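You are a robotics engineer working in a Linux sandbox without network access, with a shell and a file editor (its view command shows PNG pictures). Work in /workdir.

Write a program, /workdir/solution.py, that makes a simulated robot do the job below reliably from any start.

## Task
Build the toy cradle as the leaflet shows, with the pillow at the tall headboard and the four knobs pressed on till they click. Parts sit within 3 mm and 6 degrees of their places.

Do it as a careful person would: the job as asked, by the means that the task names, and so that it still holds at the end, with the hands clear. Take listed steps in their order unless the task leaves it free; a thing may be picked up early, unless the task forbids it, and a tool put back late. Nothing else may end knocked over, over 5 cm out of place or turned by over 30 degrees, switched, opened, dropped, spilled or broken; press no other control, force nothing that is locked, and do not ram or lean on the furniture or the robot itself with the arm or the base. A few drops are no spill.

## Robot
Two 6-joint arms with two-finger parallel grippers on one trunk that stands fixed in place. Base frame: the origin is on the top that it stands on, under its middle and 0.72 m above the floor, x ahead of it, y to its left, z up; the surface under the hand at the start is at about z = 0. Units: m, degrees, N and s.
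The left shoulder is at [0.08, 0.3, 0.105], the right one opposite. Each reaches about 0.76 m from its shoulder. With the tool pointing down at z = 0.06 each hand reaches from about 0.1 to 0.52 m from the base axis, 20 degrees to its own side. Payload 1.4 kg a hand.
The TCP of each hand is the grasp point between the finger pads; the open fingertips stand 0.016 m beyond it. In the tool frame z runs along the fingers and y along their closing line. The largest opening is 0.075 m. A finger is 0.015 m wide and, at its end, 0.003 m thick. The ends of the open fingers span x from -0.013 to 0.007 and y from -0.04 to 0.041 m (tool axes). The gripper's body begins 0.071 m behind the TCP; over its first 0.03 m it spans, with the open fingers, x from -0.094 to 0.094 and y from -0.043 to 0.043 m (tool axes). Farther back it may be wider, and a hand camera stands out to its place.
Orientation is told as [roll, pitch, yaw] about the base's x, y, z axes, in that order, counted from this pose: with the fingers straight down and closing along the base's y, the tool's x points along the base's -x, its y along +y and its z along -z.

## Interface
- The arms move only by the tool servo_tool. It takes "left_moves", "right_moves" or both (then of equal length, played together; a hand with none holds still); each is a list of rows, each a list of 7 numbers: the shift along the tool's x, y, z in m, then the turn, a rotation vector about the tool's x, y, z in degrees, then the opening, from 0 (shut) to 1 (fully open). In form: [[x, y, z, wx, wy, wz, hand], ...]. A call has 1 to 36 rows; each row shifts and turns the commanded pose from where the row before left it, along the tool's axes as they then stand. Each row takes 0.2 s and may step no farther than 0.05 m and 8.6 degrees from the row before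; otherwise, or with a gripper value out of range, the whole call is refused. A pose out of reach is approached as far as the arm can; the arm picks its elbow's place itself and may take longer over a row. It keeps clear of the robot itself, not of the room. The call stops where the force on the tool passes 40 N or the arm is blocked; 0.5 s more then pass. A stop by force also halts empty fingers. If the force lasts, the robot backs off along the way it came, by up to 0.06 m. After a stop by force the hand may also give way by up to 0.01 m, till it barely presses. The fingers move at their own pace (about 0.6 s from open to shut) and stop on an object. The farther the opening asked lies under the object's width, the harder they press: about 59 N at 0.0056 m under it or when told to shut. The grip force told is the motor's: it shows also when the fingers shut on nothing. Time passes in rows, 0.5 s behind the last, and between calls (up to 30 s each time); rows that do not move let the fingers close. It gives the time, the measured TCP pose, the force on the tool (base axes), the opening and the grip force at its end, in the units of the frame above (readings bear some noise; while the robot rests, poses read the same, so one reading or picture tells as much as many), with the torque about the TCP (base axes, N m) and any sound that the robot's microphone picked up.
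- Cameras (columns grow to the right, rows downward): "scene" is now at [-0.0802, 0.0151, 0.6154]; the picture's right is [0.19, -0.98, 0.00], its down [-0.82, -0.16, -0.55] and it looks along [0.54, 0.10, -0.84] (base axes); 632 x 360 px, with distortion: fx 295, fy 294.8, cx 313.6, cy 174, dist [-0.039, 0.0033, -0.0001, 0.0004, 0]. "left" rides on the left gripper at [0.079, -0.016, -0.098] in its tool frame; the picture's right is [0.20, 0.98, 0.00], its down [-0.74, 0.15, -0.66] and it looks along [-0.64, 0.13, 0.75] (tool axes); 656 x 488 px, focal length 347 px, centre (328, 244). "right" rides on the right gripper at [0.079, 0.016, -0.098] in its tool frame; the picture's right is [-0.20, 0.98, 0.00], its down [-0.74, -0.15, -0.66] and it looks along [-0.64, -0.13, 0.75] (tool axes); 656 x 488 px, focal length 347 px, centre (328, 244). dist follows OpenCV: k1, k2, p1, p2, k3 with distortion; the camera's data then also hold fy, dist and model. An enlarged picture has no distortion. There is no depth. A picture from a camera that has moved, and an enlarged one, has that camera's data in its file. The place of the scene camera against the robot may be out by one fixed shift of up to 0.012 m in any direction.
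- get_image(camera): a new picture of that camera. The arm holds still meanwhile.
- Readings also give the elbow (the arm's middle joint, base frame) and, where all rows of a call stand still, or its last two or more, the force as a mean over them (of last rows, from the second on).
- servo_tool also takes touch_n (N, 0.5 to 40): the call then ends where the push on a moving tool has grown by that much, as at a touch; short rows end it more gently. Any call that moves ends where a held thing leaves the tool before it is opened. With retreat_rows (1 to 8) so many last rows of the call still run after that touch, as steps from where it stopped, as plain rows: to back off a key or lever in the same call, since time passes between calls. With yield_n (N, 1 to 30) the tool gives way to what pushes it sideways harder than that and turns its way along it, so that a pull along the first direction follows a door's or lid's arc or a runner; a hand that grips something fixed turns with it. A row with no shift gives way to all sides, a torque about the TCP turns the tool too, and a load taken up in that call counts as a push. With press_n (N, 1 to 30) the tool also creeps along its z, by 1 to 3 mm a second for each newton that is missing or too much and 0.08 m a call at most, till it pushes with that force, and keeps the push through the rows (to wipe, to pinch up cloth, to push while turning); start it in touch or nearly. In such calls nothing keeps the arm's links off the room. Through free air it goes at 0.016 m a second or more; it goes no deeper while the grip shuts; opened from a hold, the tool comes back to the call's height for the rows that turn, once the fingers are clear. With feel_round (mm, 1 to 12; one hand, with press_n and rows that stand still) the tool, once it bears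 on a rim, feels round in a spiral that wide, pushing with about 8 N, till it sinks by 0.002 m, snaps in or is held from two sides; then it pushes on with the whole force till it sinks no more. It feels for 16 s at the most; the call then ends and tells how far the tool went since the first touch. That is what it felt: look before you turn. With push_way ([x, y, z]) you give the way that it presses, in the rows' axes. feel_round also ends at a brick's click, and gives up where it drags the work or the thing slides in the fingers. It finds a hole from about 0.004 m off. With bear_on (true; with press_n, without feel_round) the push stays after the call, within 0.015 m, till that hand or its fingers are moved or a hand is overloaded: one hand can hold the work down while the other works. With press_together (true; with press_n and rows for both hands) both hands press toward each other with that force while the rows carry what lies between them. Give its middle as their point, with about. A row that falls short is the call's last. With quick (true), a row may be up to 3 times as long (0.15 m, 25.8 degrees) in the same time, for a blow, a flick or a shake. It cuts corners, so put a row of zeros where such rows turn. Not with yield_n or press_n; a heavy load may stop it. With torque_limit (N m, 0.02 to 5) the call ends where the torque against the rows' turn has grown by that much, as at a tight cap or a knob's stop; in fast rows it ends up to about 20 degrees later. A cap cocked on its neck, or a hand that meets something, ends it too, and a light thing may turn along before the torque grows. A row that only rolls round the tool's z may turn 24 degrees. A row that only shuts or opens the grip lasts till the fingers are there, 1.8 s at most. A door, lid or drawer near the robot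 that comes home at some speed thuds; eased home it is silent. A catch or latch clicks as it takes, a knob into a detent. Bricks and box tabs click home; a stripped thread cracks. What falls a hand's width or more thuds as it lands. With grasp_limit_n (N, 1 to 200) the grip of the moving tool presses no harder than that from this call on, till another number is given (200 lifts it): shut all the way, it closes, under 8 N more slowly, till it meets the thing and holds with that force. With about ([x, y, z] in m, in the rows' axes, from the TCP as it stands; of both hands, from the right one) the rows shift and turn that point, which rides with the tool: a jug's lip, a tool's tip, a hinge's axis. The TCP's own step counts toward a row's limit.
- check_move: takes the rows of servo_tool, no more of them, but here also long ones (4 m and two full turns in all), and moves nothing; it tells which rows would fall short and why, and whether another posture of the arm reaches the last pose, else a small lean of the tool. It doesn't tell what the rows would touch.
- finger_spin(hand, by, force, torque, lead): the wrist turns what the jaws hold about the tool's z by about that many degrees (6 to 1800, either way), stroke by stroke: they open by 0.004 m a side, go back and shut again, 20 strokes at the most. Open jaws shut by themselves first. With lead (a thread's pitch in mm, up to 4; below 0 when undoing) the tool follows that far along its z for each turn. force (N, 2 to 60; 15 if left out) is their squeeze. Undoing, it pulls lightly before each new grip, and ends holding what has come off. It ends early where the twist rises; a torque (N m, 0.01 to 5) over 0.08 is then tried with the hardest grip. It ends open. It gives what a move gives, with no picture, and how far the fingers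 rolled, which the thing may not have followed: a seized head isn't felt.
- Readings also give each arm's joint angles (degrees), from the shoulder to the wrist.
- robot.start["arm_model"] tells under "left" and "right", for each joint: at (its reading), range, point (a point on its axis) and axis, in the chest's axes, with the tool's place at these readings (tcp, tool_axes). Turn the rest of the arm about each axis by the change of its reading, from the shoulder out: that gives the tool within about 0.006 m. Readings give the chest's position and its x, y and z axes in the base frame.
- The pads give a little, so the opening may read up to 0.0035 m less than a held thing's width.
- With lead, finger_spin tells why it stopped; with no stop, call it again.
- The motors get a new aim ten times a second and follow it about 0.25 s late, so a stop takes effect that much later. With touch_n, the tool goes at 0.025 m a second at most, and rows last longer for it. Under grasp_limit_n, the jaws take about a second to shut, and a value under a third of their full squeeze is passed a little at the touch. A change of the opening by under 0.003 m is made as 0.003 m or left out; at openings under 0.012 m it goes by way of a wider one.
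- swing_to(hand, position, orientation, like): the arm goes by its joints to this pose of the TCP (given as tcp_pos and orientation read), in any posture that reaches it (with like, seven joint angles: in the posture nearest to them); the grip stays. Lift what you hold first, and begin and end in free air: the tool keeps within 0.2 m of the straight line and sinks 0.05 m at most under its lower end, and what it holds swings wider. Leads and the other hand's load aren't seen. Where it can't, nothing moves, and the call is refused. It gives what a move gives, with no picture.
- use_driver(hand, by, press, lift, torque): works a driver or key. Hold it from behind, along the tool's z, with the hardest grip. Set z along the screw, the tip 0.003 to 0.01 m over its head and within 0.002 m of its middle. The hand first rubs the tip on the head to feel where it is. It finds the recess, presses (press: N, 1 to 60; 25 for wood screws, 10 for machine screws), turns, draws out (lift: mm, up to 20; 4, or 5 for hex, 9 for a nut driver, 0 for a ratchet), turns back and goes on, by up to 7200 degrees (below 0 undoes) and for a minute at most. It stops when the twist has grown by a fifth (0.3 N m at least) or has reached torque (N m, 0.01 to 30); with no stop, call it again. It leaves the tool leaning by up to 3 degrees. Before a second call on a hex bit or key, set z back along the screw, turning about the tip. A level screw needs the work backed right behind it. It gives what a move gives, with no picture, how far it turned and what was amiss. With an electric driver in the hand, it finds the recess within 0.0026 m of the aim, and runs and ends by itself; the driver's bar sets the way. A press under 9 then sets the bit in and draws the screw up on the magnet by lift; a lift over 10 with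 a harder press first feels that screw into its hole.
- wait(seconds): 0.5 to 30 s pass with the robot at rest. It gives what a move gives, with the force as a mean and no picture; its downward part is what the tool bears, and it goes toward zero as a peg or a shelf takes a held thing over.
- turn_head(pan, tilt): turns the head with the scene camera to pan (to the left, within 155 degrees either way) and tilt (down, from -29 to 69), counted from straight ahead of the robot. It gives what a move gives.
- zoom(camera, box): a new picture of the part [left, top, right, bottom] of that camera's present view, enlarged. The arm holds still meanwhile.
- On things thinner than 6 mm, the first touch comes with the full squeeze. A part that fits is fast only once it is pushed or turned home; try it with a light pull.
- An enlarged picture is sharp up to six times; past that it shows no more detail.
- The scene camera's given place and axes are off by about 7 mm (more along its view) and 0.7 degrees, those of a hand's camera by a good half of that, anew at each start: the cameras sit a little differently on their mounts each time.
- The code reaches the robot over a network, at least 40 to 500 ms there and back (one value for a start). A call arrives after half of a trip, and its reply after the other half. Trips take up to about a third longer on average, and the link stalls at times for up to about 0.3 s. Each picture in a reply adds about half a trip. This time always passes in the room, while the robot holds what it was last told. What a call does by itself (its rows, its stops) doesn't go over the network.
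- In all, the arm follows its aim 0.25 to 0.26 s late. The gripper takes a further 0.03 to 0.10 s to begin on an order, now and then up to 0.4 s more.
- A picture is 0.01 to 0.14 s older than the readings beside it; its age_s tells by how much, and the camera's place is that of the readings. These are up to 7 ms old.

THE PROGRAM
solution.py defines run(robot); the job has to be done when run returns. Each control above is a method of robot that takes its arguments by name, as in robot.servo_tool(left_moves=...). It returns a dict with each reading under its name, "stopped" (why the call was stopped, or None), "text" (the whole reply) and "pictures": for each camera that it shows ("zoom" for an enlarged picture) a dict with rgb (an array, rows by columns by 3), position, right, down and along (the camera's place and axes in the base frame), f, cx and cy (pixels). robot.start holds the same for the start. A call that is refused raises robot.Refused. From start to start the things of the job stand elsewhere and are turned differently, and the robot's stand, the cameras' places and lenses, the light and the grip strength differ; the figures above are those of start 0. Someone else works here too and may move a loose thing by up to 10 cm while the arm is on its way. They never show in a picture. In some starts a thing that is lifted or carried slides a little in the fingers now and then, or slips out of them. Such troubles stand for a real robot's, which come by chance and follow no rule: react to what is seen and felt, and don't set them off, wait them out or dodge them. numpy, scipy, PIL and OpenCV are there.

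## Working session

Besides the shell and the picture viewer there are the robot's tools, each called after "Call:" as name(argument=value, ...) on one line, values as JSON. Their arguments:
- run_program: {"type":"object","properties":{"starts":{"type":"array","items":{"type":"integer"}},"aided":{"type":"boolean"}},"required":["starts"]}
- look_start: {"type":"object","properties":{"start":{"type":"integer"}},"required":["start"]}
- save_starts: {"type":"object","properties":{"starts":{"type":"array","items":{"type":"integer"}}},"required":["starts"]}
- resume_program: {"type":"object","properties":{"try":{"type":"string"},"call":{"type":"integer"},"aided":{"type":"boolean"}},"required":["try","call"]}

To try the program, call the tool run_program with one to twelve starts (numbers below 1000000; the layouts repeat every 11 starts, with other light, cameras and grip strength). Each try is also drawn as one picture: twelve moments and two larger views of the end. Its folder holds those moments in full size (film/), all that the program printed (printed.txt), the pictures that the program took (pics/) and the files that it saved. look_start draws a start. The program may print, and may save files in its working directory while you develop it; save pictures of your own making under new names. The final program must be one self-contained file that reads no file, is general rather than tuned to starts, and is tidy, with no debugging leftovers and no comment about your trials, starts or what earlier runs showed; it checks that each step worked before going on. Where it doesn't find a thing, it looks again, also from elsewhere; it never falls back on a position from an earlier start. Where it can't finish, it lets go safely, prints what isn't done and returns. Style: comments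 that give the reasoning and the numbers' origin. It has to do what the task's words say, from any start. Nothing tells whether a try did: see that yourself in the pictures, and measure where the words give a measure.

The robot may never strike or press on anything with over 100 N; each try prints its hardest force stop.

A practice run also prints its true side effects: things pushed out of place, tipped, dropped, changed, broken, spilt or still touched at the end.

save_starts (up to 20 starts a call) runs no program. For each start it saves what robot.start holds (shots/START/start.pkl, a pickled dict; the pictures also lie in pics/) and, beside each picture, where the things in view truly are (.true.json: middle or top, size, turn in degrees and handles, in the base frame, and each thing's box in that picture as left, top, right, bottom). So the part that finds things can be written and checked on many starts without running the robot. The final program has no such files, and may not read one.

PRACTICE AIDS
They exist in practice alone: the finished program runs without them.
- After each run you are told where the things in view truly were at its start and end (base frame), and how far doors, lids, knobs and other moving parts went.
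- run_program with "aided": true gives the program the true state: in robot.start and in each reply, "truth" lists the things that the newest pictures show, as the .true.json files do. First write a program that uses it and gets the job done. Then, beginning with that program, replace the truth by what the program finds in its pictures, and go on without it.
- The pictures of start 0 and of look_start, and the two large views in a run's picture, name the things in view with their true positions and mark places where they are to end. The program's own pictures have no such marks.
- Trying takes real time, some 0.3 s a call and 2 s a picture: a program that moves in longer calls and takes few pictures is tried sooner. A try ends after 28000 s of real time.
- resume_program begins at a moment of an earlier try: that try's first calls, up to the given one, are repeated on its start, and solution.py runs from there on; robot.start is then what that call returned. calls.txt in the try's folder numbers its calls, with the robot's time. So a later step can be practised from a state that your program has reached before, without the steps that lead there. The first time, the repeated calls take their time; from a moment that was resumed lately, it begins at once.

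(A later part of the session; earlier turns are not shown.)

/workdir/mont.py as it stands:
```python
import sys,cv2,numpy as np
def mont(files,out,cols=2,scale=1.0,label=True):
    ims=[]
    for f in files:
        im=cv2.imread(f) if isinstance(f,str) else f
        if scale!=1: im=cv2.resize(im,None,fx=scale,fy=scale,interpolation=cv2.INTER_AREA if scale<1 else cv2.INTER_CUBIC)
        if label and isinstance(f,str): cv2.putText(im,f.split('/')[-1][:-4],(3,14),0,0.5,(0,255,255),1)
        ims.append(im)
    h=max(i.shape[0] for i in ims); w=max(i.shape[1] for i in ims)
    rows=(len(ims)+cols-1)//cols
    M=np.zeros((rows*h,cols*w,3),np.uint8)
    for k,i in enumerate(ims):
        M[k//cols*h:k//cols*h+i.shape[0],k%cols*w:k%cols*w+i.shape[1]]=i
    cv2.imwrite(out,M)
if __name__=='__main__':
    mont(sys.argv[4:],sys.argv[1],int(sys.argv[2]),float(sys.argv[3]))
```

```bash
cd /workdir; d=$(ls -d runs/* | tail -1); cat $d/printed.txt
```

```text
/workdir/runs/004_start0 ['.link', 'solution.py', 'printed.txt', 'pics']
[0 0 0 0 0 0] {} -> 0.8 [0.3977, 0.2936, 0.1143] [-0.7, 0.6, 0.2] [-0.1, 0.3, 1.0] [0.6, 25.1, 0.0, 76.3, 79.1, 89.3, 0.9] None []
clock: 0.8
left_tcp_pos: [0.3977, 0.2936, 0.1143]
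left_orientation: [-0.7, 0.6, 0.2]
left_wrist_force: [-0.1, 0.3, 1.0]
left_mean force: [0.08, -0.25, 0.28]
left_wrist_torque: [0.03, 0.0, -0.02]
left_width: 0.0749
left_grip_force: 0.0
left_joint angles: [0.6, 25.1, 0.0, 76.3, 79.1, 89.3, 0.9]
left_elbow: [0.192, 0.299, 0.3439]
right_tcp_pos: [0.3976, -0.294, 0.1216]
right_orientation: [0.7, 1.4, -0.1]
right_wrist_force: [0.4, -0.1, 0.8]
right_mean force: [-0.22, -0.33, -0.03]
right_wrist_torque: [0.01, 0.01, -0.02]
right_width: 0.0749
right_grip_force: 0.1
right_joint angles: [0.6, 26.0, 0.0, 73.6, 81.8, 89.3, 0.7]
right_elbow: [0.1959, -0.299, 0.3419]
left joints allow a turn about the tool's z of: [120.0, -120.0]
chest position: [0.0001, -0.0001, 0.1053]
chest axes: [[1.0, 0.0, 0.0], [0.0, 1.0, 0.0], [0.0, 0.0, 1.0]]
head pan, tilt: [10.7, 56.8]
[0 0 0 0 0 0] {} -> 1.5 [0.3977, 0.2936, 0.1143] [-0.7, 0.6, 0.2] [-0.4, 0.3, -0.2] [0.6, 25.1, 0.0, 76.3, 79.1, 89.3, 0.9] None []
[0 0 0 0 0 0] {} -> 2.3 [0.3977, 0.2936, 0.1143] [-0.7, 0.6, 0.2] [-0.5, 0.9, -0.3] [0.6, 25.1, 0.0, 76.3, 79.1, 89.3, 0.9] None []
[ 0.    -0.001  0.     0.     0.     0.   ] {} -> 3.0 [0.3977, 0.2929, 0.1144] [-0.7, 0.6, 0.1] [-0.4, 0.1, -0.5] [0.7, 25.1, 0.0, 76.3, 79.1, 89.3, 0.9] None []
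[ 0.    -0.001  0.     0.     0.     0.   ] {} -> 3.8 [0.3977, 0.2926, 0.1144] [-0.7, 0.6, 0.1] [-0.4, -0.1, 0.0] [0.8, 25.1, 0.0, 76.3, 79.1, 89.3, 0.9] None []
[ 0.    -0.001  0.     0.     0.     0.   ] {} -> 4.5 [0.3977, 0.2924, 0.1146] [-0.7, 0.6, 0.1] [0.6, 0.9, -0.8] [0.8, 25.1, 0.0, 76.3, 79.1, 89.3, 0.9] None []
[ 0.    -0.001  0.     0.     0.     0.   ] {} -> 5.3 [0.3977, 0.2923, 0.1146] [-0.7, 0.6, 0.1] [-1.8, 0.8, -0.1] [0.8, 25.1, 0.0, 76.3, 79.1, 89.3, 0.9] None []
[ 0.    -0.001  0.     0.     0.     0.   ] {} -> 6.0 [0.3978, 0.2922, 0.1146] [-0.7, 0.6, 0.1] [0.1, -0.5, -1.3] [0.9, 25.1, 0.0, 76.3, 79.1, 89.3, 0.9] None []
[ 0.    -0.001  0.     0.     0.     0.   ] {} -> 6.8 [0.3979, 0.2905, 0.1147] [-0.7, 0.6, 0.0] [0.1, 0.3, -0.1] [1.1, 25.1, 0.0, 76.3, 79.1, 89.3, 1.1] None []
[ 0.    -0.001  0.     0.     0.     0.   ] {} -> 7.5 [0.3978, 0.2902, 0.1147] [-0.7, 0.6, 0.1] [0.2, 0.1, 0.2] [1.2, 25.1, 0.0, 76.3, 79.1, 89.3, 1.2] None []
[ 0.    -0.001  0.     0.     0.     0.   ] {} -> 8.3 [0.3976, 0.2889, 0.1145] [-0.7, 0.6, 0.1] [0.7, 0.2, -0.4] [1.4, 25.1, 0.0, 76.3, 79.1, 89.3, 1.4] None []
[0.    0.001 0.    0.    0.    0.   ] {} -> 9.1 [0.3976, 0.2889, 0.1145] [-0.7, 0.6, 0.1] [0.0, 0.2, -0.8] [1.4, 25.1, 0.0, 76.3, 79.1, 89.3, 1.4] None []
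[0.    0.001 0.    0.    0.    0.   ] {} -> 9.8 [0.3976, 0.2891, 0.1145] [-0.7, 0.6, 0.1] [-0.6, 0.3, -0.4] [1.3, 25.1, 0.0, 76.3, 79.1, 89.3, 1.4] None []
[0.    0.001 0.    0.    0.    0.   ] {} -> 10.6 [0.3975, 0.2893, 0.1146] [-0.7, 0.6, 0.1] [0.6, -0.1, -0.1] [1.3, 25.1, 0.0, 76.3, 79.1, 89.3, 1.4] None []
[0.    0.001 0.    0.    0.    0.   ] {} -> 11.4 [0.3975, 0.2895, 0.1146] [-0.7, 0.6, 0.2] [0.1, -0.3, 0.1] [1.2, 25.1, 0.0, 76.3, 79.1, 89.3, 1.4] None []
[0.    0.001 0.    0.    0.    0.   ] {} -> 12.1 [0.3977, 0.2903, 0.1145] [-0.7, 0.6, 0.3] [0.4, 0.1, -0.7] [1.1, 25.1, 0.0, 76.3, 79.1, 89.3, 1.4] None []
[0.    0.001 0.    0.    0.    0.   ] {} -> 12.9 [0.3977, 0.2908, 0.1145] [-0.7, 0.6, 0.3] [-0.1, -0.5, 0.1] [1.0, 25.1, 0.0, 76.3, 79.1, 89.3, 1.4] None []
[0.    0.001 0.    0.    0.    0.   ] {} -> 13.6 [0.3975, 0.2908, 0.1146] [-0.7, 0.6, 0.3] [0.2, -0.5, 0.3] [1.0, 25.1, 0.0, 76.3, 79.1, 89.3, 1.4] None []
[0.    0.001 0.    0.    0.    0.   ] {} -> 14.4 [0.3975, 0.2909, 0.1146] [-0.7, 0.6, 0.3] [1.2, -0.5, 0.2] [1.0, 25.1, 0.0, 76.3, 79.1, 89.3, 1.3] None []
[0.001 0.    0.    0.    0.    0.   ] {} -> 15.1 [0.3975, 0.291, 0.1146] [-0.7, 0.6, 0.3] [0.5, -0.7, -0.1] [1.0, 25.1, 0.0, 76.4, 79.1, 89.3, 1.3] None []
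[0.001 0.    0.    0.    0.    0.   ] {} -> 15.9 [0.3975, 0.291, 0.1146] [-0.7, 0.6, 0.3] [0.7, -0.9, 0.4] [1.0, 25.1, 0.0, 76.4, 79.1, 89.3, 1.3] None []
[0.001 0.    0.    0.    0.    0.   ] {} -> 16.6 [0.3969, 0.291, 0.1137] [-0.7, 0.7, 0.4] [1.6, -0.4, -0.1] [1.0, 25.1, 0.0, 76.6, 79.1, 89.3, 1.3] None []
[0.001 0.    0.    0.    0.    0.   ] {} -> 17.4 [0.3955, 0.2913, 0.1128] [-0.7, 1.0, 0.4] [2.1, 0.2, 1.9] [1.0, 25.0, 0.0, 76.9, 79.1, 89.3, 1.3] None []
[0.001 0.    0.    0.    0.    0.   ] {} -> 18.2 [0.3932, 0.2913, 0.1109] [-0.6, 1.6, 0.4] [2.8, -0.6, 0.3] [1.0, 25.0, 0.0, 77.5, 79.1, 89.3, 1.3] None []
[0.001 0.    0.    0.    0.    0.   ] {} -> 18.9 [0.392, 0.2912, 0.11] [-0.6, 1.8, 0.4] [3.8, -0.5, 1.2] [1.0, 25.0, 0.0, 77.8, 79.1, 89.3, 1.3] None []
[0.001 0.    0.    0.    0.    0.   ] {} -> 19.7 [0.392, 0.2912, 0.11] [-0.6, 1.8, 0.4] [3.8, -1.1, 0.8] [1.0, 25.0, 0.0, 77.8, 79.1, 89.3, 1.3] None []
[0.001 0.    0.    0.    0.    0.   ] {} -> 20.4 [0.3907, 0.2914, 0.1099] [-0.6, 2.0, 0.4] [2.7, -0.3, 1.2] [1.0, 24.8, 0.0, 78.2, 79.0, 89.3, 1.3] None []
[-0.001  0.     0.     0.     0.     0.   ] {} -> 21.2 [0.3906, 0.2914, 0.1099] [-0.6, 2.0, 0.4] [2.2, -0.8, 0.3] [0.9, 24.8, 0.0, 78.2, 79.0, 89.3, 1.3] None []
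[-0.001  0.     0.     0.     0.     0.   ] {} -> 21.9 [0.3906, 0.2915, 0.1099] [-0.6, 2.0, 0.4] [1.4, -0.8, 0.0] [0.9, 24.8, 0.0, 78.2, 79.0, 89.3, 1.3] None []
[-0.001  0.     0.     0.     0.     0.   ] {} -> 22.7 [0.3906, 0.2915, 0.1099] [-0.6, 2.0, 0.4] [0.4, 0.1, -0.5] [0.9, 24.8, 0.0, 78.2, 79.0, 89.3, 1.3] None []
[-0.001  0.     0.     0.     0.     0.   ] {} -> 23.4 [0.3906, 0.2916, 0.1099] [-0.6, 2.0, 0.4] [-0.8, -0.6, -0.5] [0.9, 24.8, 0.0, 78.1, 79.1, 89.3, 1.3] None []
[-0.001  0.     0.     0.     0.     0.   ] {} -> 24.2 [0.3906, 0.2916, 0.1099] [-0.6, 2.0, 0.4] [-0.8, -0.5, -0.9] [0.9, 24.8, 0.0, 78.1, 79.1, 89.3, 1.3] None []
[-0.001  0.     0.     0.     0.     0.   ] {} -> 24.9 [0.3909, 0.2916, 0.1101] [-0.6, 1.9, 0.4] [-0.5, 0.6, -1.5] [0.9, 24.8, 0.0, 78.1, 79.1, 89.3, 1.3] None []
[-0.001  0.     0.     0.     0.     0.   ] {} -> 25.7 [0.3919, 0.2918, 0.1108] [-0.6, 1.7, 0.4] [-1.6, 1.0, -0.2] [0.9, 24.8, 0.0, 77.8, 79.1, 89.3, 1.3] None []
[-0.001  0.     0.     0.     0.     0.   ] {} -> 26.5 [0.3941, 0.2917, 0.1129] [-0.7, 1.1, 0.4] [-1.2, -0.6, -0.7] [0.9, 24.8, 0.0, 77.2, 79.1, 89.3, 1.3] None []
[ 0.     0.    -0.001  0.     0.     0.   ] {} -> 27.2 [0.3954, 0.2918, 0.1141] [-0.7, 0.9, 0.4] [-1.7, 0.2, -1.6] [0.9, 24.8, 0.0, 76.9, 79.1, 89.3, 1.3] None []
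[ 0.     0.    -0.001  0.     0.     0.   ] {} -> 28.0 [0.3955, 0.2919, 0.1142] [-0.7, 0.8, 0.4] [-1.8, 0.4, -0.4] [0.9, 24.8, 0.0, 76.8, 79.1, 89.3, 1.3] None []
[ 0.     0.    -0.001  0.     0.     0.   ] {} -> 28.7 [0.3963, 0.2919, 0.1155] [-0.7, 0.6, 0.4] [-2.5, -0.6, -1.3] [0.9, 24.8, 0.0, 76.5, 79.3, 89.3, 1.3] None []
[ 0.     0.    -0.001  0.     0.     0.   ] {} -> 29.5 [0.3961, 0.2919, 0.1158] [-0.7, 0.6, 0.4] [-2.3, -1.1, -1.2] [0.9, 24.8, 0.0, 76.4, 79.4, 89.3, 1.3] None []
[ 0.     0.    -0.001  0.     0.     0.   ] {} -> 30.2 [0.3963, 0.292, 0.1173] [-0.7, 0.6, 0.4] [-2.7, -0.5, -1.7] [0.9, 24.8, 0.0, 76.1, 79.6, 89.3, 1.3] None []
[ 0.     0.    -0.001  0.     0.     0.   ] {} -> 31.0 [0.3966, 0.2921, 0.1185] [-0.7, 0.5, 0.5] [-2.1, -0.5, -1.7] [0.9, 24.9, 0.0, 75.7, 79.9, 89.3, 1.3] None []
[ 0.     0.    -0.001  0.     0.     0.   ] {} -> 31.7 [0.3962, 0.2919, 0.1194] [-0.7, 0.6, 0.5] [-1.2, 0.0, -1.2] [0.8, 24.9, 0.0, 75.6, 80.2, 89.3, 1.3] None []
[ 0.     0.    -0.001  0.     0.     0.   ] {} -> 32.5 [0.3964, 0.2921, 0.1207] [-0.7, 0.6, 0.5] [-1.9, 0.0, -0.8] [0.8, 24.9, 0.0, 75.3, 80.4, 89.3, 1.3] None []
[0.    0.    0.001 0.    0.    0.   ] {} -> 33.2 [0.3963, 0.2921, 0.1207] [-0.7, 0.6, 0.5] [-1.9, -0.6, -1.0] [0.8, 24.9, 0.0, 75.2, 80.5, 89.3, 1.3] None []
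[0.    0.    0.001 0.    0.    0.   ] {} -> 34.0 [0.3965, 0.2922, 0.1207] [-0.7, 0.5, 0.5] [-2.1, 0.7, -1.4] [0.8, 24.9, 0.0, 75.2, 80.4, 89.3, 1.3] None []
[0.    0.    0.001 0.    0.    0.   ] {} -> 34.8 [0.3966, 0.2922, 0.1207] [-0.7, 0.5, 0.5] [-1.2, 0.1, -0.4] [0.8, 24.9, 0.0, 75.2, 80.4, 89.3, 1.3] None []
[0.    0.    0.001 0.    0.    0.   ] {} -> 35.5 [0.3968, 0.2922, 0.1206] [-0.7, 0.5, 0.5] [0.4, -1.2, -0.9] [0.8, 24.9, 0.0, 75.3, 80.3, 89.3, 1.3] None []
[0.    0.    0.001 0.    0.    0.   ] {} -> 36.3 [0.3968, 0.2923, 0.1206] [-0.7, 0.4, 0.5] [-0.1, -0.5, 0.5] [0.8, 24.9, 0.0, 75.3, 80.3, 89.3, 1.3] None []
[0.    0.    0.001 0.    0.    0.   ] {} -> 37.0 [0.3972, 0.2924, 0.1205] [-0.7, 0.4, 0.5] [0.2, -0.3, -0.1] [0.8, 24.9, 0.0, 75.3, 80.2, 89.3, 1.3] None []
[0.    0.    0.001 0.    0.    0.   ] {} -> 37.8 [0.398, 0.2924, 0.1201] [-0.7, 0.2, 0.5] [0.4, 0.2, -0.3] [0.8, 24.9, 0.0, 75.3, 80.0, 89.3, 1.3] None []
[0.    0.    0.001 0.    0.    0.   ] {} -> 38.5 [0.3969, 0.2922, 0.1175] [-0.7, 0.5, 0.5] [2.0, -0.3, -0.1] [0.8, 24.9, 0.0, 76.0, 79.7, 89.3, 1.3] None []
[0.  0.  0.  0.  0.  0.5] {} -> 39.3 [0.3973, 0.292, 0.117] [-0.7, 0.4, 0.5] [1.1, 0.2, 0.9] [0.8, 24.8, 0.0, 76.1, 79.5, 89.3, 1.3] None []
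[0.  0.  0.  0.  0.  0.5] {} -> 40.0 [0.3971, 0.2924, 0.1165] [-0.7, 0.4, 0.0] [0.9, -0.1, 0.3] [0.8, 24.8, 0.0, 76.2, 79.3, 89.3, 0.8] None []
[0.  0.  0.  0.  0.  0.5] {} -> 40.8 [0.3971, 0.2926, 0.1165] [-0.7, 0.4, -0.5] [0.5, 0.3, 0.3] [0.8, 24.9, 0.0, 76.2, 79.3, 89.3, 0.3] None []
[0.  0.  0.  0.  0.  0.5] {} -> 41.5 [0.3971, 0.2928, 0.1165] [-0.7, 0.4, -1.0] [-0.8, -0.7, 1.2] [0.9, 24.9, 0.0, 76.2, 79.3, 89.3, -0.1] None []
[0.  0.  0.  0.  0.5 0. ] {} -> 42.3 [0.3969, 0.2932, 0.1164] [-0.7, 0.5, -1.0] [-0.2, 0.3, -1.2] [0.8, 24.9, 0.0, 76.2, 79.4, 89.3, -0.2] None []
[0.  0.  0.  0.  0.5 0. ] {} -> 43.0 [0.3964, 0.2933, 0.1169] [-0.7, 0.7, -1.0] [-4.1, 0.0, -1.2] [0.8, 25.0, 0.0, 76.0, 79.7, 89.3, -0.2] None []
[0.  0.  0.  0.  0.5 0. ] {} -> 44.0 [0.3961, 0.2933, 0.1174] [-0.7, 1.0, -1.1] [-3.1, -0.2, -1.2] [0.9, 25.2, 0.0, 75.6, 80.2, 89.3, -0.2] None []
[0.  0.  0.  0.  0.5 0. ] {} -> 45.0 [0.3964, 0.2933, 0.1171] [-0.7, 1.6, -1.2] [-3.7, -0.1, -0.9] [0.9, 25.9, 0.0, 74.8, 80.9, 89.3, -0.3] None []
[0.  0.  0.  0.5 0.  0. ] {} -> 45.7 [0.3961, 0.293, 0.1167] [-0.7, 1.8, -1.2] [-1.4, 0.4, -1.5] [0.9, 26.0, 0.0, 74.8, 81.0, 89.3, -0.3] None []
[0.  0.  0.  0.5 0.  0. ] {} -> 46.5 [0.3957, 0.2933, 0.1171] [-0.8, 2.0, -1.3] [-2.3, 0.6, -1.3] [0.8, 26.1, 0.0, 74.6, 81.3, 89.2, -0.5] None []
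[0.  0.  0.  0.5 0.  0. ] {} -> 47.2 [0.3961, 0.293, 0.1165] [-1.3, 2.1, -1.6] [-3.1, 0.2, -1.2] [0.7, 26.3, 0.0, 74.5, 81.3, 88.7, -0.9] None []
[0.  0.  0.  0.5 0.  0. ] {} -> 48.0 [0.3964, 0.2926, 0.1162] [-1.8, 2.0, -1.5] [-1.2, -0.2, -0.4] [0.5, 26.3, 0.0, 74.5, 81.2, 88.3, -1.0] None []
[ 0.   -0.08  0.    0.    0.    0.  ] {} -> 49.3 [0.3945, 0.2182, 0.1194] [-2.4, 1.6, -2.7] [-3.2, 1.2, -0.9] [11.4, 27.3, 0.0, 72.2, 81.7, 87.4, 8.7] None []
[0 0 0 0 0 0] {} -> 50.5 [0.3944, 0.2175, 0.1199] [-2.4, 1.7, -2.1] [-3.8, 0.8, -1.7] [11.4, 27.4, 0.0, 72.0, 81.9, 87.4, 9.3] None []
clock: 54.0
left_tcp_pos: [0.3945, 0.2174, 0.12]
left_orientation: [-2.4, 1.7, -2.2]
left_wrist_force: [-2.6, -0.1, -1.0]
left_mean force: [-2.65, 0.75, -1.09]
left_wrist_torque: [0.03, -0.08, -0.02]
left_width: 0.0749
left_grip_force: 0.0
left_joint angles: [11.4, 27.4, 0.0, 71.9, 81.9, 87.4, 9.3]
left_elbow: [0.1986, 0.272, 0.339]
right_tcp_pos: [0.3976, -0.2941, 0.1216]
right_orientation: [0.7, 1.4, -0.2]
right_wrist_force: [-0.5, 1.0, -0.7]
right_mean force: [-0.03, 0.05, 0.04]
right_wrist_torque: [-0.01, -0.04, 0.01]
right_width: 0.0749
right_grip_force: 0.0
right_joint angles: [0.5, 26.0, 0.0, 73.6, 81.8, 89.3, 0.7]
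right_elbow: [0.1959, -0.299, 0.3419]
chest position: [0.0001, -0.0001, 0.1053]
chest axes: [[1.0, 0.0, 0.0], [0.0, 1.0, 0.0], [0.0, 0.0, 1.0]]
head pan, tilt: [10.7, 56.8]
{'stopped': None, 'text': 'left hand would fall short: row 1 (row 1: joint 4 at its end (1 is at the shoulder); short by 0.078 m and 0.0 degrees; no clear posture reaches the last pose from here; it does with the tool turned by [21.0, -22.0, 0.0] degrees about the base axes)', 'left hand would fall short': 'row 1 (row 1: joint 4 at its end (1 is at the shoulder); short by 0.078 m and 0.0 degrees; no clear posture reaches the last pose from here; it does with the tool turned by [21.0, -22.0, 0.0] degrees about the base axes)', 'pictures': {}}
```

```bash
mkdir -p /workdir/dev; cd /workdir; cat > dev/kin.py <<'E'
import numpy as np, cv2, pickle, math
from scipy.spatial.transform import Rotation as Rot
D=math.pi/180
R0=np.diag([-1.,1,-1])
def rot(v): return cv2.Rodrigues(np.asarray(v,float))[0]
def rotvec(R): return Rot.from_matrix(R).as_rotvec()
def Rz(a): return rot([0,0,a*D])
def Ry(a): return rot([0,a*D,0])
def Rx(a): return rot([a*D,0,0])
def frame(R=np.eye(3),p=(0,0,0)):
    T=np.eye(4); T[:3,:3]=R; T[:3,3]=p; return T
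def inv(T): return frame(T[:3,:3].T,-T[:3,:3].T@T[:3,3])
def ap(T,P): return np.asarray(P)@T[:3,:3].T+T[:3,3]
def pose(r,h): return frame(Rot.from_euler('xyz',r[h+'_orientation'],degrees=True).as_matrix()@R0,r[h+'_tcp_pos'])
def joints(r,h): return np.array(r[h+'_joint angles'])[[0,1,3,4,5,6]]
SIDE={'left':1,'right':-1}
UP,FORE,BEND,WR=0.264,0.25224,13.76,0.074
WT=np.array([-0.044,0,-0.1663])
LIM=np.array([[-148,173],[-88,118],[2,175],[-88,88],[2,178],[-118,118]])
def fk(h,q):
    s=SIDE[h]; a,b,c,d,e,f=q
    ang=np.array([b,b+c-BEND,b+c+d])*D; L=np.array([UP,FORE,WR])
    A=Rz(-s*a)
    W=np.array([0.06,0.3*s,0.1053])+A@[0.02+L@np.sin(ang),0,L@np.cos(ang)]
    R=A@Ry(b+c+d-180)@Rx(s*(e-90))@Rz(s*f)@R0
    return frame(R,W-R@WT)
def ik(h,T):
    s=SIDE[h]; R=T[:3,:3]
    W=ap(T,WT)-[0.06,0.3*s,0.1053]
    az=math.atan2(W[1],W[0])/D
    M=Rz(-az)@R@R0
    roll=math.asin(np.clip(-M[1,2],-1,1))/D; pitch=math.atan2(M[0,2],M[2,2])/D; spin=math.atan2(M[1,0],M[1,1])/D
    r=math.hypot(W[0],W[1])-0.02+WR*math.sin(pitch*D); z=W[2]+WR*math.cos(pitch*D)
    k=(r*r+z*z-UP*UP-FORE*FORE)/(2*UP*FORE)
    if abs(k)>1: return None
    el=math.acos(k)
    b=(math.atan2(r,z)-math.atan2(FORE*math.sin(el),UP+FORE*k))/D
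    c=el/D+BEND
    return np.array([-s*az,b,c,pitch+180-b-c,90+s*roll,s*spin])
def margin(h,T):
    q=ik(h,T)
    if q is None: return -99
    return min((q-LIM[:,0]).min(),(LIM[:,1]-q).min(),q[2]-BEND-15)
def tool(p,yaw=0,tilt=0,roll=0): return frame(Rz(yaw)@Ry(-tilt)@Rx(roll)@R0,p)
def campose(p): return frame(np.array([p['right'],p['down'],p['along']]).T,p['position'])
class Rob:
    def __init__(s,robot):
        s.r=robot; s.last=robot.start; s.cmd={h:pose(robot.start,h) for h in SIDE}; s.open={h:1. for h in SIDE}; s.log=[]; s.f=open('log.txt','w')
    def say(s,*a): print(*a,file=s.f,flush=True)
    def rows(s,h,Ts,step=0.03,astep=7):
        rows=[]; C=s.cmd[h]
        for T in Ts:
            dl=inv(C)@T; w=rotvec(dl[:3,:3]); n=max(1,math.ceil(max(np.linalg.norm(dl[:3,3])/step,np.linalg.norm(w)/D/astep)))
            P=C
            for k in range(1,n+1):
                N=C@frame(rot(w*k/n),dl[:3,3]*k/n); d=inv(P)@N
                rows.append([*map(float,d[:3,3]),*map(float,rotvec(d[:3,:3])/D),s.open[h]]); P=N
            C=T
        return rows
    def go(s,h,*Ts,step=0.03,astep=7,hold=0,**k):
        rows=s.rows(h,Ts,step,astep)+[[0,0,0,0,0,0,s.open[h]]]*hold
        for i in range(0,len(rows),36):
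            r=s.r.servo_tool(**{h+'_moves':rows[i:i+36]},**k)
            if r['stopped']: s.say('STOP',r['stopped']); break
        s.cmd[h]=Ts[-1]; s.last=r
        return r
    def grip(s,h,w,**k):
        s.open[h]=min(1,w/0.075); s.last=s.r.servo_tool(**{h+'_moves':[[0,0,0,0,0,0,s.open[h]]]},**k); return s.last
    def pic(s,cam,box=None,tag=''):
        r=s.r.get_image(camera=cam) if box is None else s.r.zoom(camera=cam,box=[float(b) for b in box])
        p=dict(list(r['pictures'].values())[0]); p.update(cam=cam,tag=tag,box=box,truth=r.get('truth'),read={k:v for k,v in s.last.items() if k not in('pictures','truth')},cmd=dict(s.cmd))
        s.log.append(p); return p
    def save(s): pickle.dump(s.log,open('log.pkl','wb'))
E
python3 -c "
import sys; sys.path.insert(0,'dev')
from kin import *
np.set_printoptions(precision=4,suppress=True)
for i in (0,3,5):
  s=pickle.load(open(f'shots/{i}/start.pkl','rb'))
  for h in SIDE:
    m=s['arm_model'][h]; q=np.array(m['at'])[[0,1,3,4,5,6]]
    T=fk(h,q); print(T[:3,3]-m['tcp']-s['chest position'],np.abs(T[:3,:3].T-m['tool_axes']).max(), ik(h,T)-q, (inv(T)@campose(s['pictures'][h]))[:3].ravel())
print(fk('left',[11.4,27.4,71.9,81.9,87.4,9.3])[:3,3])
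for t in (0,10,20,30,45):
  print(t,[(z,max([r for r in np.arange(0.1,0.8,0.005) if margin('left',tool([0.06+r,0.3,z],0,t))>3] or [0]).__round__(3)) for z in (0.01,0.06,0.09,0.12,0.15,0.18,0.22)])
"

```

```text
[-0.0001  0.0001 -0.0001] 0.00010316154170277123 [ 0. -0.  0.  0.  0.  0.] [ 0.2033 -0.738  -0.6434  0.0789  0.9792  0.1539  0.1329 -0.0168  0.001
 -0.6571  0.7538 -0.0974]
[-0.0001  0.      0.    ] 0.00021015123095958696 [-0.  0.  0. -0.  0. -0.] [-0.2023 -0.7384 -0.6433  0.0784  0.9793 -0.1519 -0.1336  0.017   0.0009
 -0.6571  0.7539 -0.0968]
[-0.     -0.0001  0.0002] 9.066274009038094e-05 [-0. -0. -0.  0.  0. -0.] [ 0.2037 -0.7398 -0.6412  0.0787  0.979   0.1536  0.1337 -0.0168 -0.0005
 -0.655   0.7557 -0.0971]
[-0.     -0.0001  0.0001] 0.0001609069534613851 [ 0. -0.  0. -0.  0.  0.] [-0.2015 -0.7402 -0.6415  0.0789  0.9795 -0.152  -0.1323  0.0168  0.0003
 -0.655   0.7556 -0.0967]
[ 0.0002 -0.      0.0001] 8.054563085250349e-05 [-0. -0.  0.  0.  0. -0.] [ 0.2043 -0.7388 -0.6422  0.0787  0.9789  0.1542  0.1342 -0.0162 -0.0001
 -0.6561  0.7547 -0.097 ]
[0.0001 0.     0.0001] 0.00013598300430335032 [ 0.  0. -0.  0.  0.  0.] [-0.2017 -0.7393 -0.6424  0.0785  0.9795 -0.1518 -0.1328  0.0168  0.0008
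 -0.656   0.7547 -0.097 ]
[0.3948 0.2175 0.1205]
0 [(0.01, np.float64(0.46)), (0.06, np.float64(0.435)), (0.09, np.float64(0.41)), (0.12, np.float64(0.375)), (0.15, np.float64(0.315)), (0.18, 0), (0.22, 0)]
10 [(0.01, np.float64(0.505)), (0.06, np.float64(0.485)), (0.09, np.float64(0.47)), (0.12, np.float64(0.45)), (0.15, np.float64(0.415)), (0.18, np.float64(0.37)), (0.22, 0)]
20 [(0.01, np.float64(0.545)), (0.06, np.float64(0.53)), (0.09, np.float64(0.515)), (0.12, np.float64(0.5)), (0.15, np.float64(0.48)), (0.18, np.float64(0.46)), (0.22, np.float64(0.4))]
30 [(0.01, np.float64(0.59)), (0.06, np.float64(0.575)), (0.09, np.float64(0.56)), (0.12, np.float64(0.545)), (0.15, np.float64(0.53)), (0.18, np.float64(0.51)), (0.22, np.float64(0.475))]
45 [(0.01, np.float64(0.655)), (0.06, np.float64(0.64)), (0.09, np.float64(0.63)), (0.12, np.float64(0.62)), (0.15, np.float64(0.605)), (0.18, np.float64(0.585)), (0.22, np.float64(0.555))]
```

```bash
cd /workdir; cat > solution.py <<'E'
import sys; sys.path.insert(0,'/workdir/dev')
from kin import *
CAM={h:frame(np.array([[0.2035*s,0.9792,0],[-0.739,0.153*s,-0.656],[-0.6425,0.133*s,0.7548]]).T,[0.0787,-0.0167*s,-0.097]) for h,s in SIDE.items()}
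def view(h,P,yaw,tilt,d,up=12):
    T=tool([0,0,0],yaw,tilt); C=T@CAM[h]
    ray=C[:3,:3]@[0,-math.sin(up*D),math.cos(up*D)]
    T[:3,3]=np.array(P)-ray*d-C[:3,3]
    return T
def run(robot):
    R=Rob(robot)
    R.go('left',tool([0.38,0.28,0.16],0,15))
    F=[0.342,0.091,0.036]
    for yaw,tilt,d in [(-36,10,0.26),(-36,25,0.3),(-70,15,0.26),(0,15,0.26),(-100,10,0.26),(-36,10,0.2)]:
        T=view('left',F,yaw,tilt,d)
        R.say(yaw,tilt,T[:3,3],margin('left',T))
        if margin('left',T)<1: continue
        R.go('left',T,hold=2)
        R.pic('left',tag='floor'); R.pic('left',[164,40,492,284],tag='floorz')
    R.go('left',tool([0.3,0.25,0.17],-20,15))
    H=[0.283,0.309,0.05]
    for yaw,tilt,d in [(0,15,0.25),(50,15,0.25),(80,15,0.25),(-60,15,0.25)]:
        T=view('left',H,yaw,tilt,d)
        R.say(yaw,tilt,T[:3,3],margin('left',T))
        if margin('left',T)<1: continue
        R.go('left',T,hold=2)
        R.pic('left',tag='holder'); R.pic('left',[164,40,492,284],tag='holderz')
    R.go('left',tool([0.36,0.3,0.17],0,15))
    R.go('right',tool([0.3,-0.2,0.15],20,15))
    for yaw,tilt,d in [(55,25,0.3),(80,35,0.33),(70,50,0.4),(30,25,0.3)]:
        T=view('right',F,yaw,tilt,d)
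        R.say(yaw,tilt,T[:3,3],margin('right',T))
        if margin('right',T)<1: continue
        R.go('right',T,hold=2)
        R.pic('right',tag='floor'); R.pic('right',[205,70,451,253],tag='floorz')
    R.save()
E
```

```text
(no output)
```

Call:
run_program(starts=[0], aided=true)

```text
start 0: the program ran to its end; ended at 45 s after 46 calls; force stops 0; side effects: none; picture: runs/005_start0/film.png
truly, at the start (base frame, m): cradle floor middle [0.342, 0.091, 0.018], turned -1.0 degrees; headboard middle [0.299, 0.378, 0.054], turned -103.0 degrees; footboard middle [0.288, 0.33, 0.053], turned -103.0 degrees; spindle middle [0.248, 0.287, 0.048], turned -103.0 degrees; spindle middle [0.306, 0.274, 0.048], turned -103.0 degrees; spindle middle [0.238, 0.243, 0.048], turned -103.0 degrees; spindle middle [0.296, 0.229, 0.048], turned -103.0 degrees; cradle mattress middle [0.378, -0.371, 0.013], turned -5.0 degrees; cradle rail middle [0.163, 0.007, 0.005], turned 52.0 degrees; cradle rail middle [0.197, -0.204, 0.005], turned 67.0 degrees; cradle knob middle [0.367, -0.189, 0.012], turned 168.0 degrees; cradle knob middle [0.314, -0.223, 0.012], turned -59.0 degrees; cradle knob middle [0.427, -0.188, 0.012], turned 143.0 degrees; cradle knob middle [0.322, -0.271, 0.012], turned -168.0 degrees; peg holder middle [0.283, 0.309, 0.008], turned -103.0 degrees; soother middle [0.438, 0.44, 0.015], turned -90.0 degrees
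truly, at the end (base frame, m): cradle floor middle [0.342, 0.091, 0.018], turned -1.0 degrees; headboard middle [0.299, 0.378, 0.054], turned -103.0 degrees; footboard middle [0.288, 0.33, 0.053], turned -103.0 degrees; spindle middle [0.248, 0.287, 0.048], turned -103.0 degrees; spindle middle [0.306, 0.274, 0.048], turned -103.0 degrees; spindle middle [0.238, 0.243, 0.048], turned -103.0 degrees; spindle middle [0.296, 0.229, 0.048], turned -103.0 degrees; cradle mattress middle [0.378, -0.371, 0.013], turned -5.0 degrees; cradle rail middle [0.163, 0.007, 0.005], turned 52.0 degrees; cradle rail middle [0.197, -0.204, 0.005], turned 67.0 degrees; cradle knob middle [0.367, -0.189, 0.012], turned 168.0 degrees; cradle knob middle [0.314, -0.223, 0.012], turned -59.0 degrees; cradle knob middle [0.427, -0.188, 0.012], turned 143.0 degrees; cradle knob middle [0.322, -0.271, 0.012], turned -168.0 degrees; peg holder middle [0.283, 0.309, 0.008], turned -103.0 degrees; soother middle [0.438, 0.44, 0.015], turned -90.0 degrees
```

```bash
cd /workdir; d=$(ls -d runs/* | tail -1); cat $d/log.txt; ls $d/pics | grep png | tr '\n' ' '; python3 mont.py tmp/a.png 4 0.6 $(ls $d/pics/*png | grep -v 000_ | grep -v zoom)
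```

```text
-36 10 [0.28281926 0.12305365 0.15666854] 14.430868862386262
-36 25 [0.23119284 0.15570306 0.1589719 ] 25.719140739327074
-70 15 [0.30735094 0.16031126 0.15039443] 17.423102204606025
0 15 [0.26501804 0.08214638 0.15039443] 16.165272793235374
-100 10 [0.3448665  0.15824269 0.15666854] 6.545174790656262
-36 10 [0.31635605 0.10597683 0.10993113] 24.051373959592354
0 15 [0.21286826 0.30112921 0.15717442] 11.641194568205279
50 15 [0.24394956 0.25021673 0.15717442] 7.2514793597277105
80 15 [0.27857296 0.23856698 0.15717442] 1.7697479230117352
-60 15 [0.24111783 0.36580047 0.15717442] 3.9157364866457556
55 25 [ 0.25829502 -0.00625323  0.1589719 ] 30.618479854015533
80 35 [ 0.2963238  -0.07743736  0.14825793] 36.714784069356455
70 50 [ 0.23004324 -0.15048194  0.1133436 ] 32.01875889202972
30 25 [0.22503654 0.03823389 0.1589719 ] 24.437809355742928
000_left.png 000_right.png 000_scene.png 003_left.png 004_zoom.png 007_left.png 008_zoom.png 010_left.png 011_zoom.png 014_left.png 015_zoom.png 017_left.png 018_zoom.png 021_left.png 022_zoom.png 025_left.png 026_zoom.png 029_left.png 030_zoom.png 032_left.png 033_zoom.png 036_left.png 037_zoom.png 042_right.png 043_zoom.png 045_right.png 046_zoom.png 048_right.png 049_zoom.png 052_right.png 053_zoom.png 
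```

View /workdir/tmp/a.png

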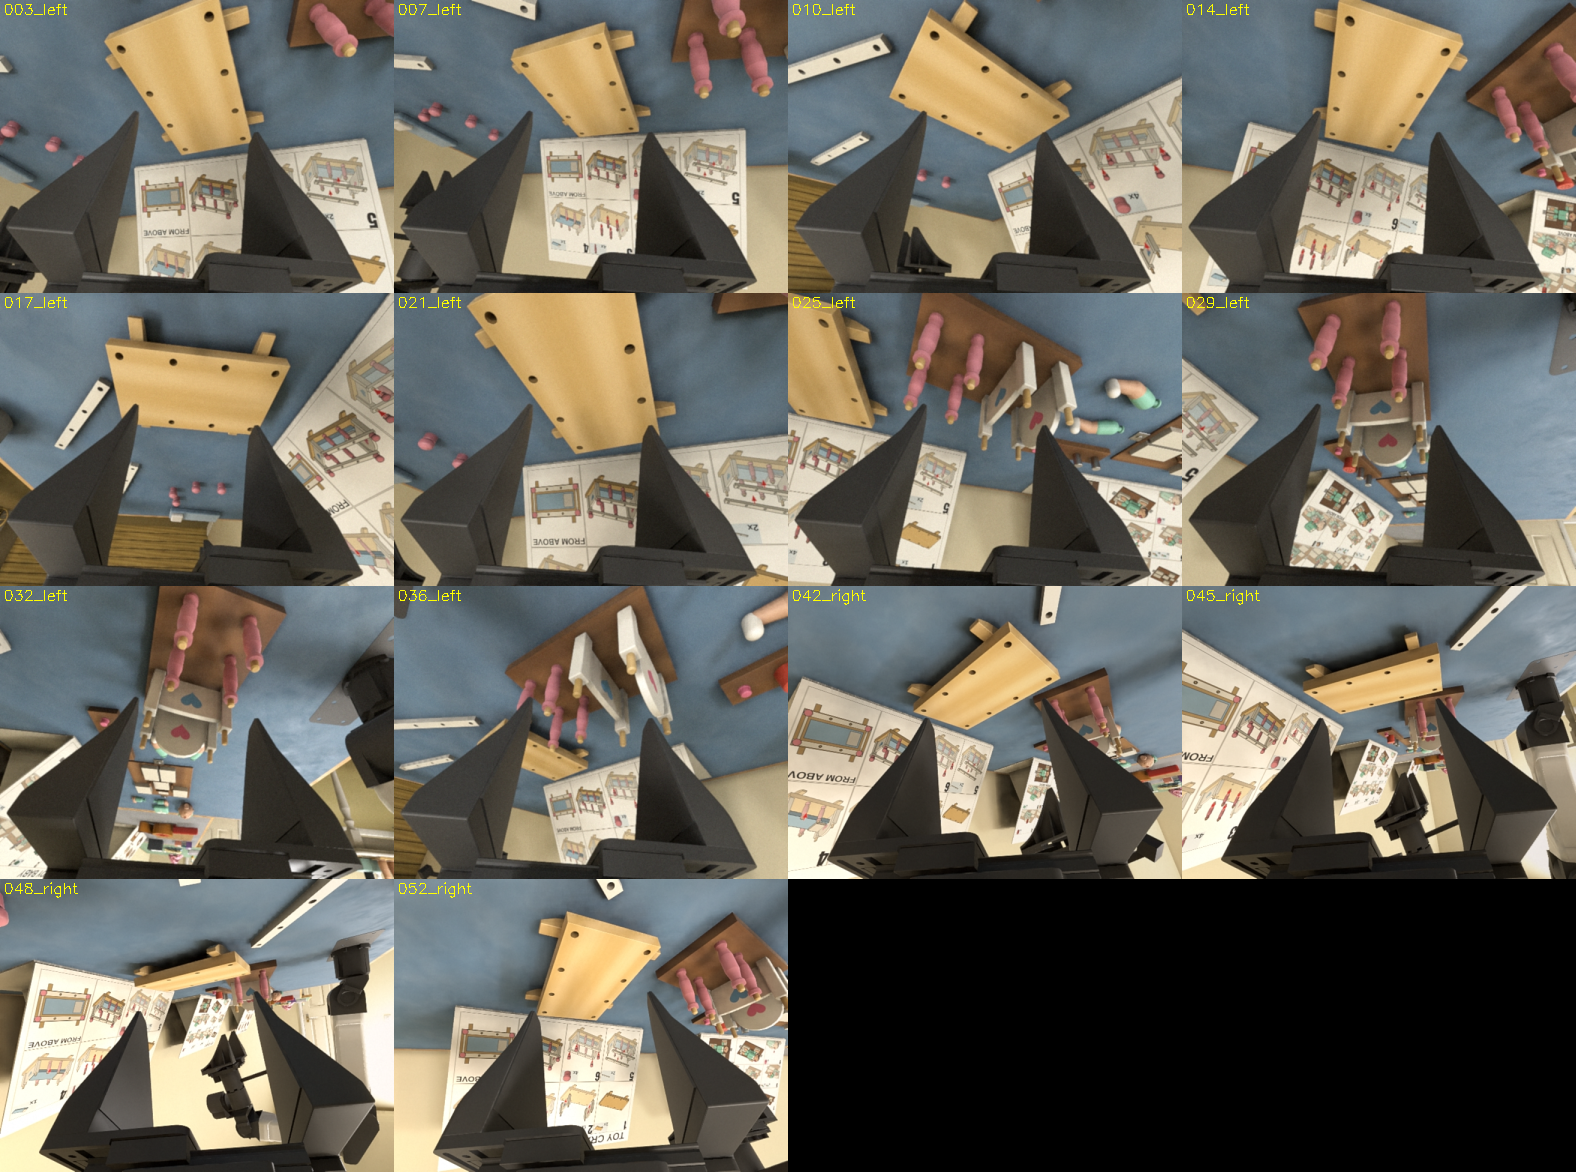

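```bash
cd /workdir; cat > dev/an1.py <<'E'
import sys; sys.path.insert(0,'/workdir/dev')
from kin import *
import json
np.set_printoptions(precision=4,suppress=True,linewidth=150)
def load(f):
    p=json.load(open(f+'.json')); p['rgb']=cv2.imread(f+'.png')[:,:,::-1].copy(); return p
def back(p,uv,z,T=None):
    T=campose(p) if T is None else T
    uv=np.atleast_2d(uv); d=np.c_[(uv[:,0]-p['cx'])/p['f'],(uv[:,1]-p['cy'])/p['f'],np.ones(len(uv))]@T[:3,:3].T
    return T[:3,3]+d*((z-T[2,3])/d[:,2])[:,None]
if __name__=='__main__':
    p=load('runs/003_start0/pics/007_zoom')
    g=p['rgb'][:,:,0]
    pts=np.array([(1141,41),(1343,43),(1121,143),(1335,145),(1099,257),(1325,260),(1075,386),(1315,389),(1121,21),(1370,23),(1041,414),(1344,419)],float); pts[:,0]-=822; pts/=1.3
    P=back(p,pts,0.036); c=P[:8].mean(0); print(c); print((P-c)@Rz(-1))
    pts=np.array([(1070,80),(1067,98),(1418,83),(1418,101),(1007,353),(1003,382),(1406,358),(1406,387)],float); pts[:,0]-=822; pts/=1.3
    print((back(p,pts,0.02)-c)@Rz(-1))
    p=load('runs/003_start0/pics/008_zoom')
    pts=np.array([(92,576),(272,641),(460,709),(658,782),(66,542),(699,771)],float); pts[:,1]-=464; pts/=1.3
    P=back(p,pts,0.01); c=P[:4].mean(0); print(c); print((P-c)@Rz(67))
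E
python3 dev/an1.py; d=runs/005_start0/pics; python3 mont.py tmp/a.png 2 1.2 $d/018_zoom.png $d/030_zoom.png $d/049_zoom.png $d/037_zoom.png
```

```text
[0.3519 0.0992 0.036 ]
[[ 0.0868  0.0465  0.    ]
 [ 0.0872 -0.0464  0.    ]
 [ 0.0289  0.0467  0.    ]
 [ 0.0294 -0.0466  0.    ]
 [-0.029   0.0467  0.    ]
 [-0.0289 -0.0464  0.    ]
 [-0.0873  0.0463  0.    ]
 [-0.087  -0.0467  0.    ]
 [ 0.0988  0.0576  0.    ]
 [ 0.0994 -0.0582  0.    ]
 [-0.0992  0.0573  0.    ]
 [-0.0994 -0.0587  0.    ]]
[[ 0.0763  0.08   -0.016 ]
 [ 0.0658  0.0795 -0.016 ]
 [ 0.0771 -0.081  -0.016 ]
 [ 0.0666 -0.0813 -0.016 ]
 [-0.0644  0.0804 -0.016 ]
 [-0.0772  0.0794 -0.016 ]
 [-0.064  -0.0807 -0.016 ]
 [-0.0768 -0.0812 -0.016 ]]
[ 0.2044 -0.2069  0.01  ]
[[ 0.0872  0.0016  0.    ]
 [ 0.029   0.0005  0.    ]
 [-0.029  -0.0007  0.    ]
 [-0.0872 -0.0014  0.    ]
 [ 0.0981 -0.0064  0.    ]
 [-0.0983 -0.0097  0.    ]]
```

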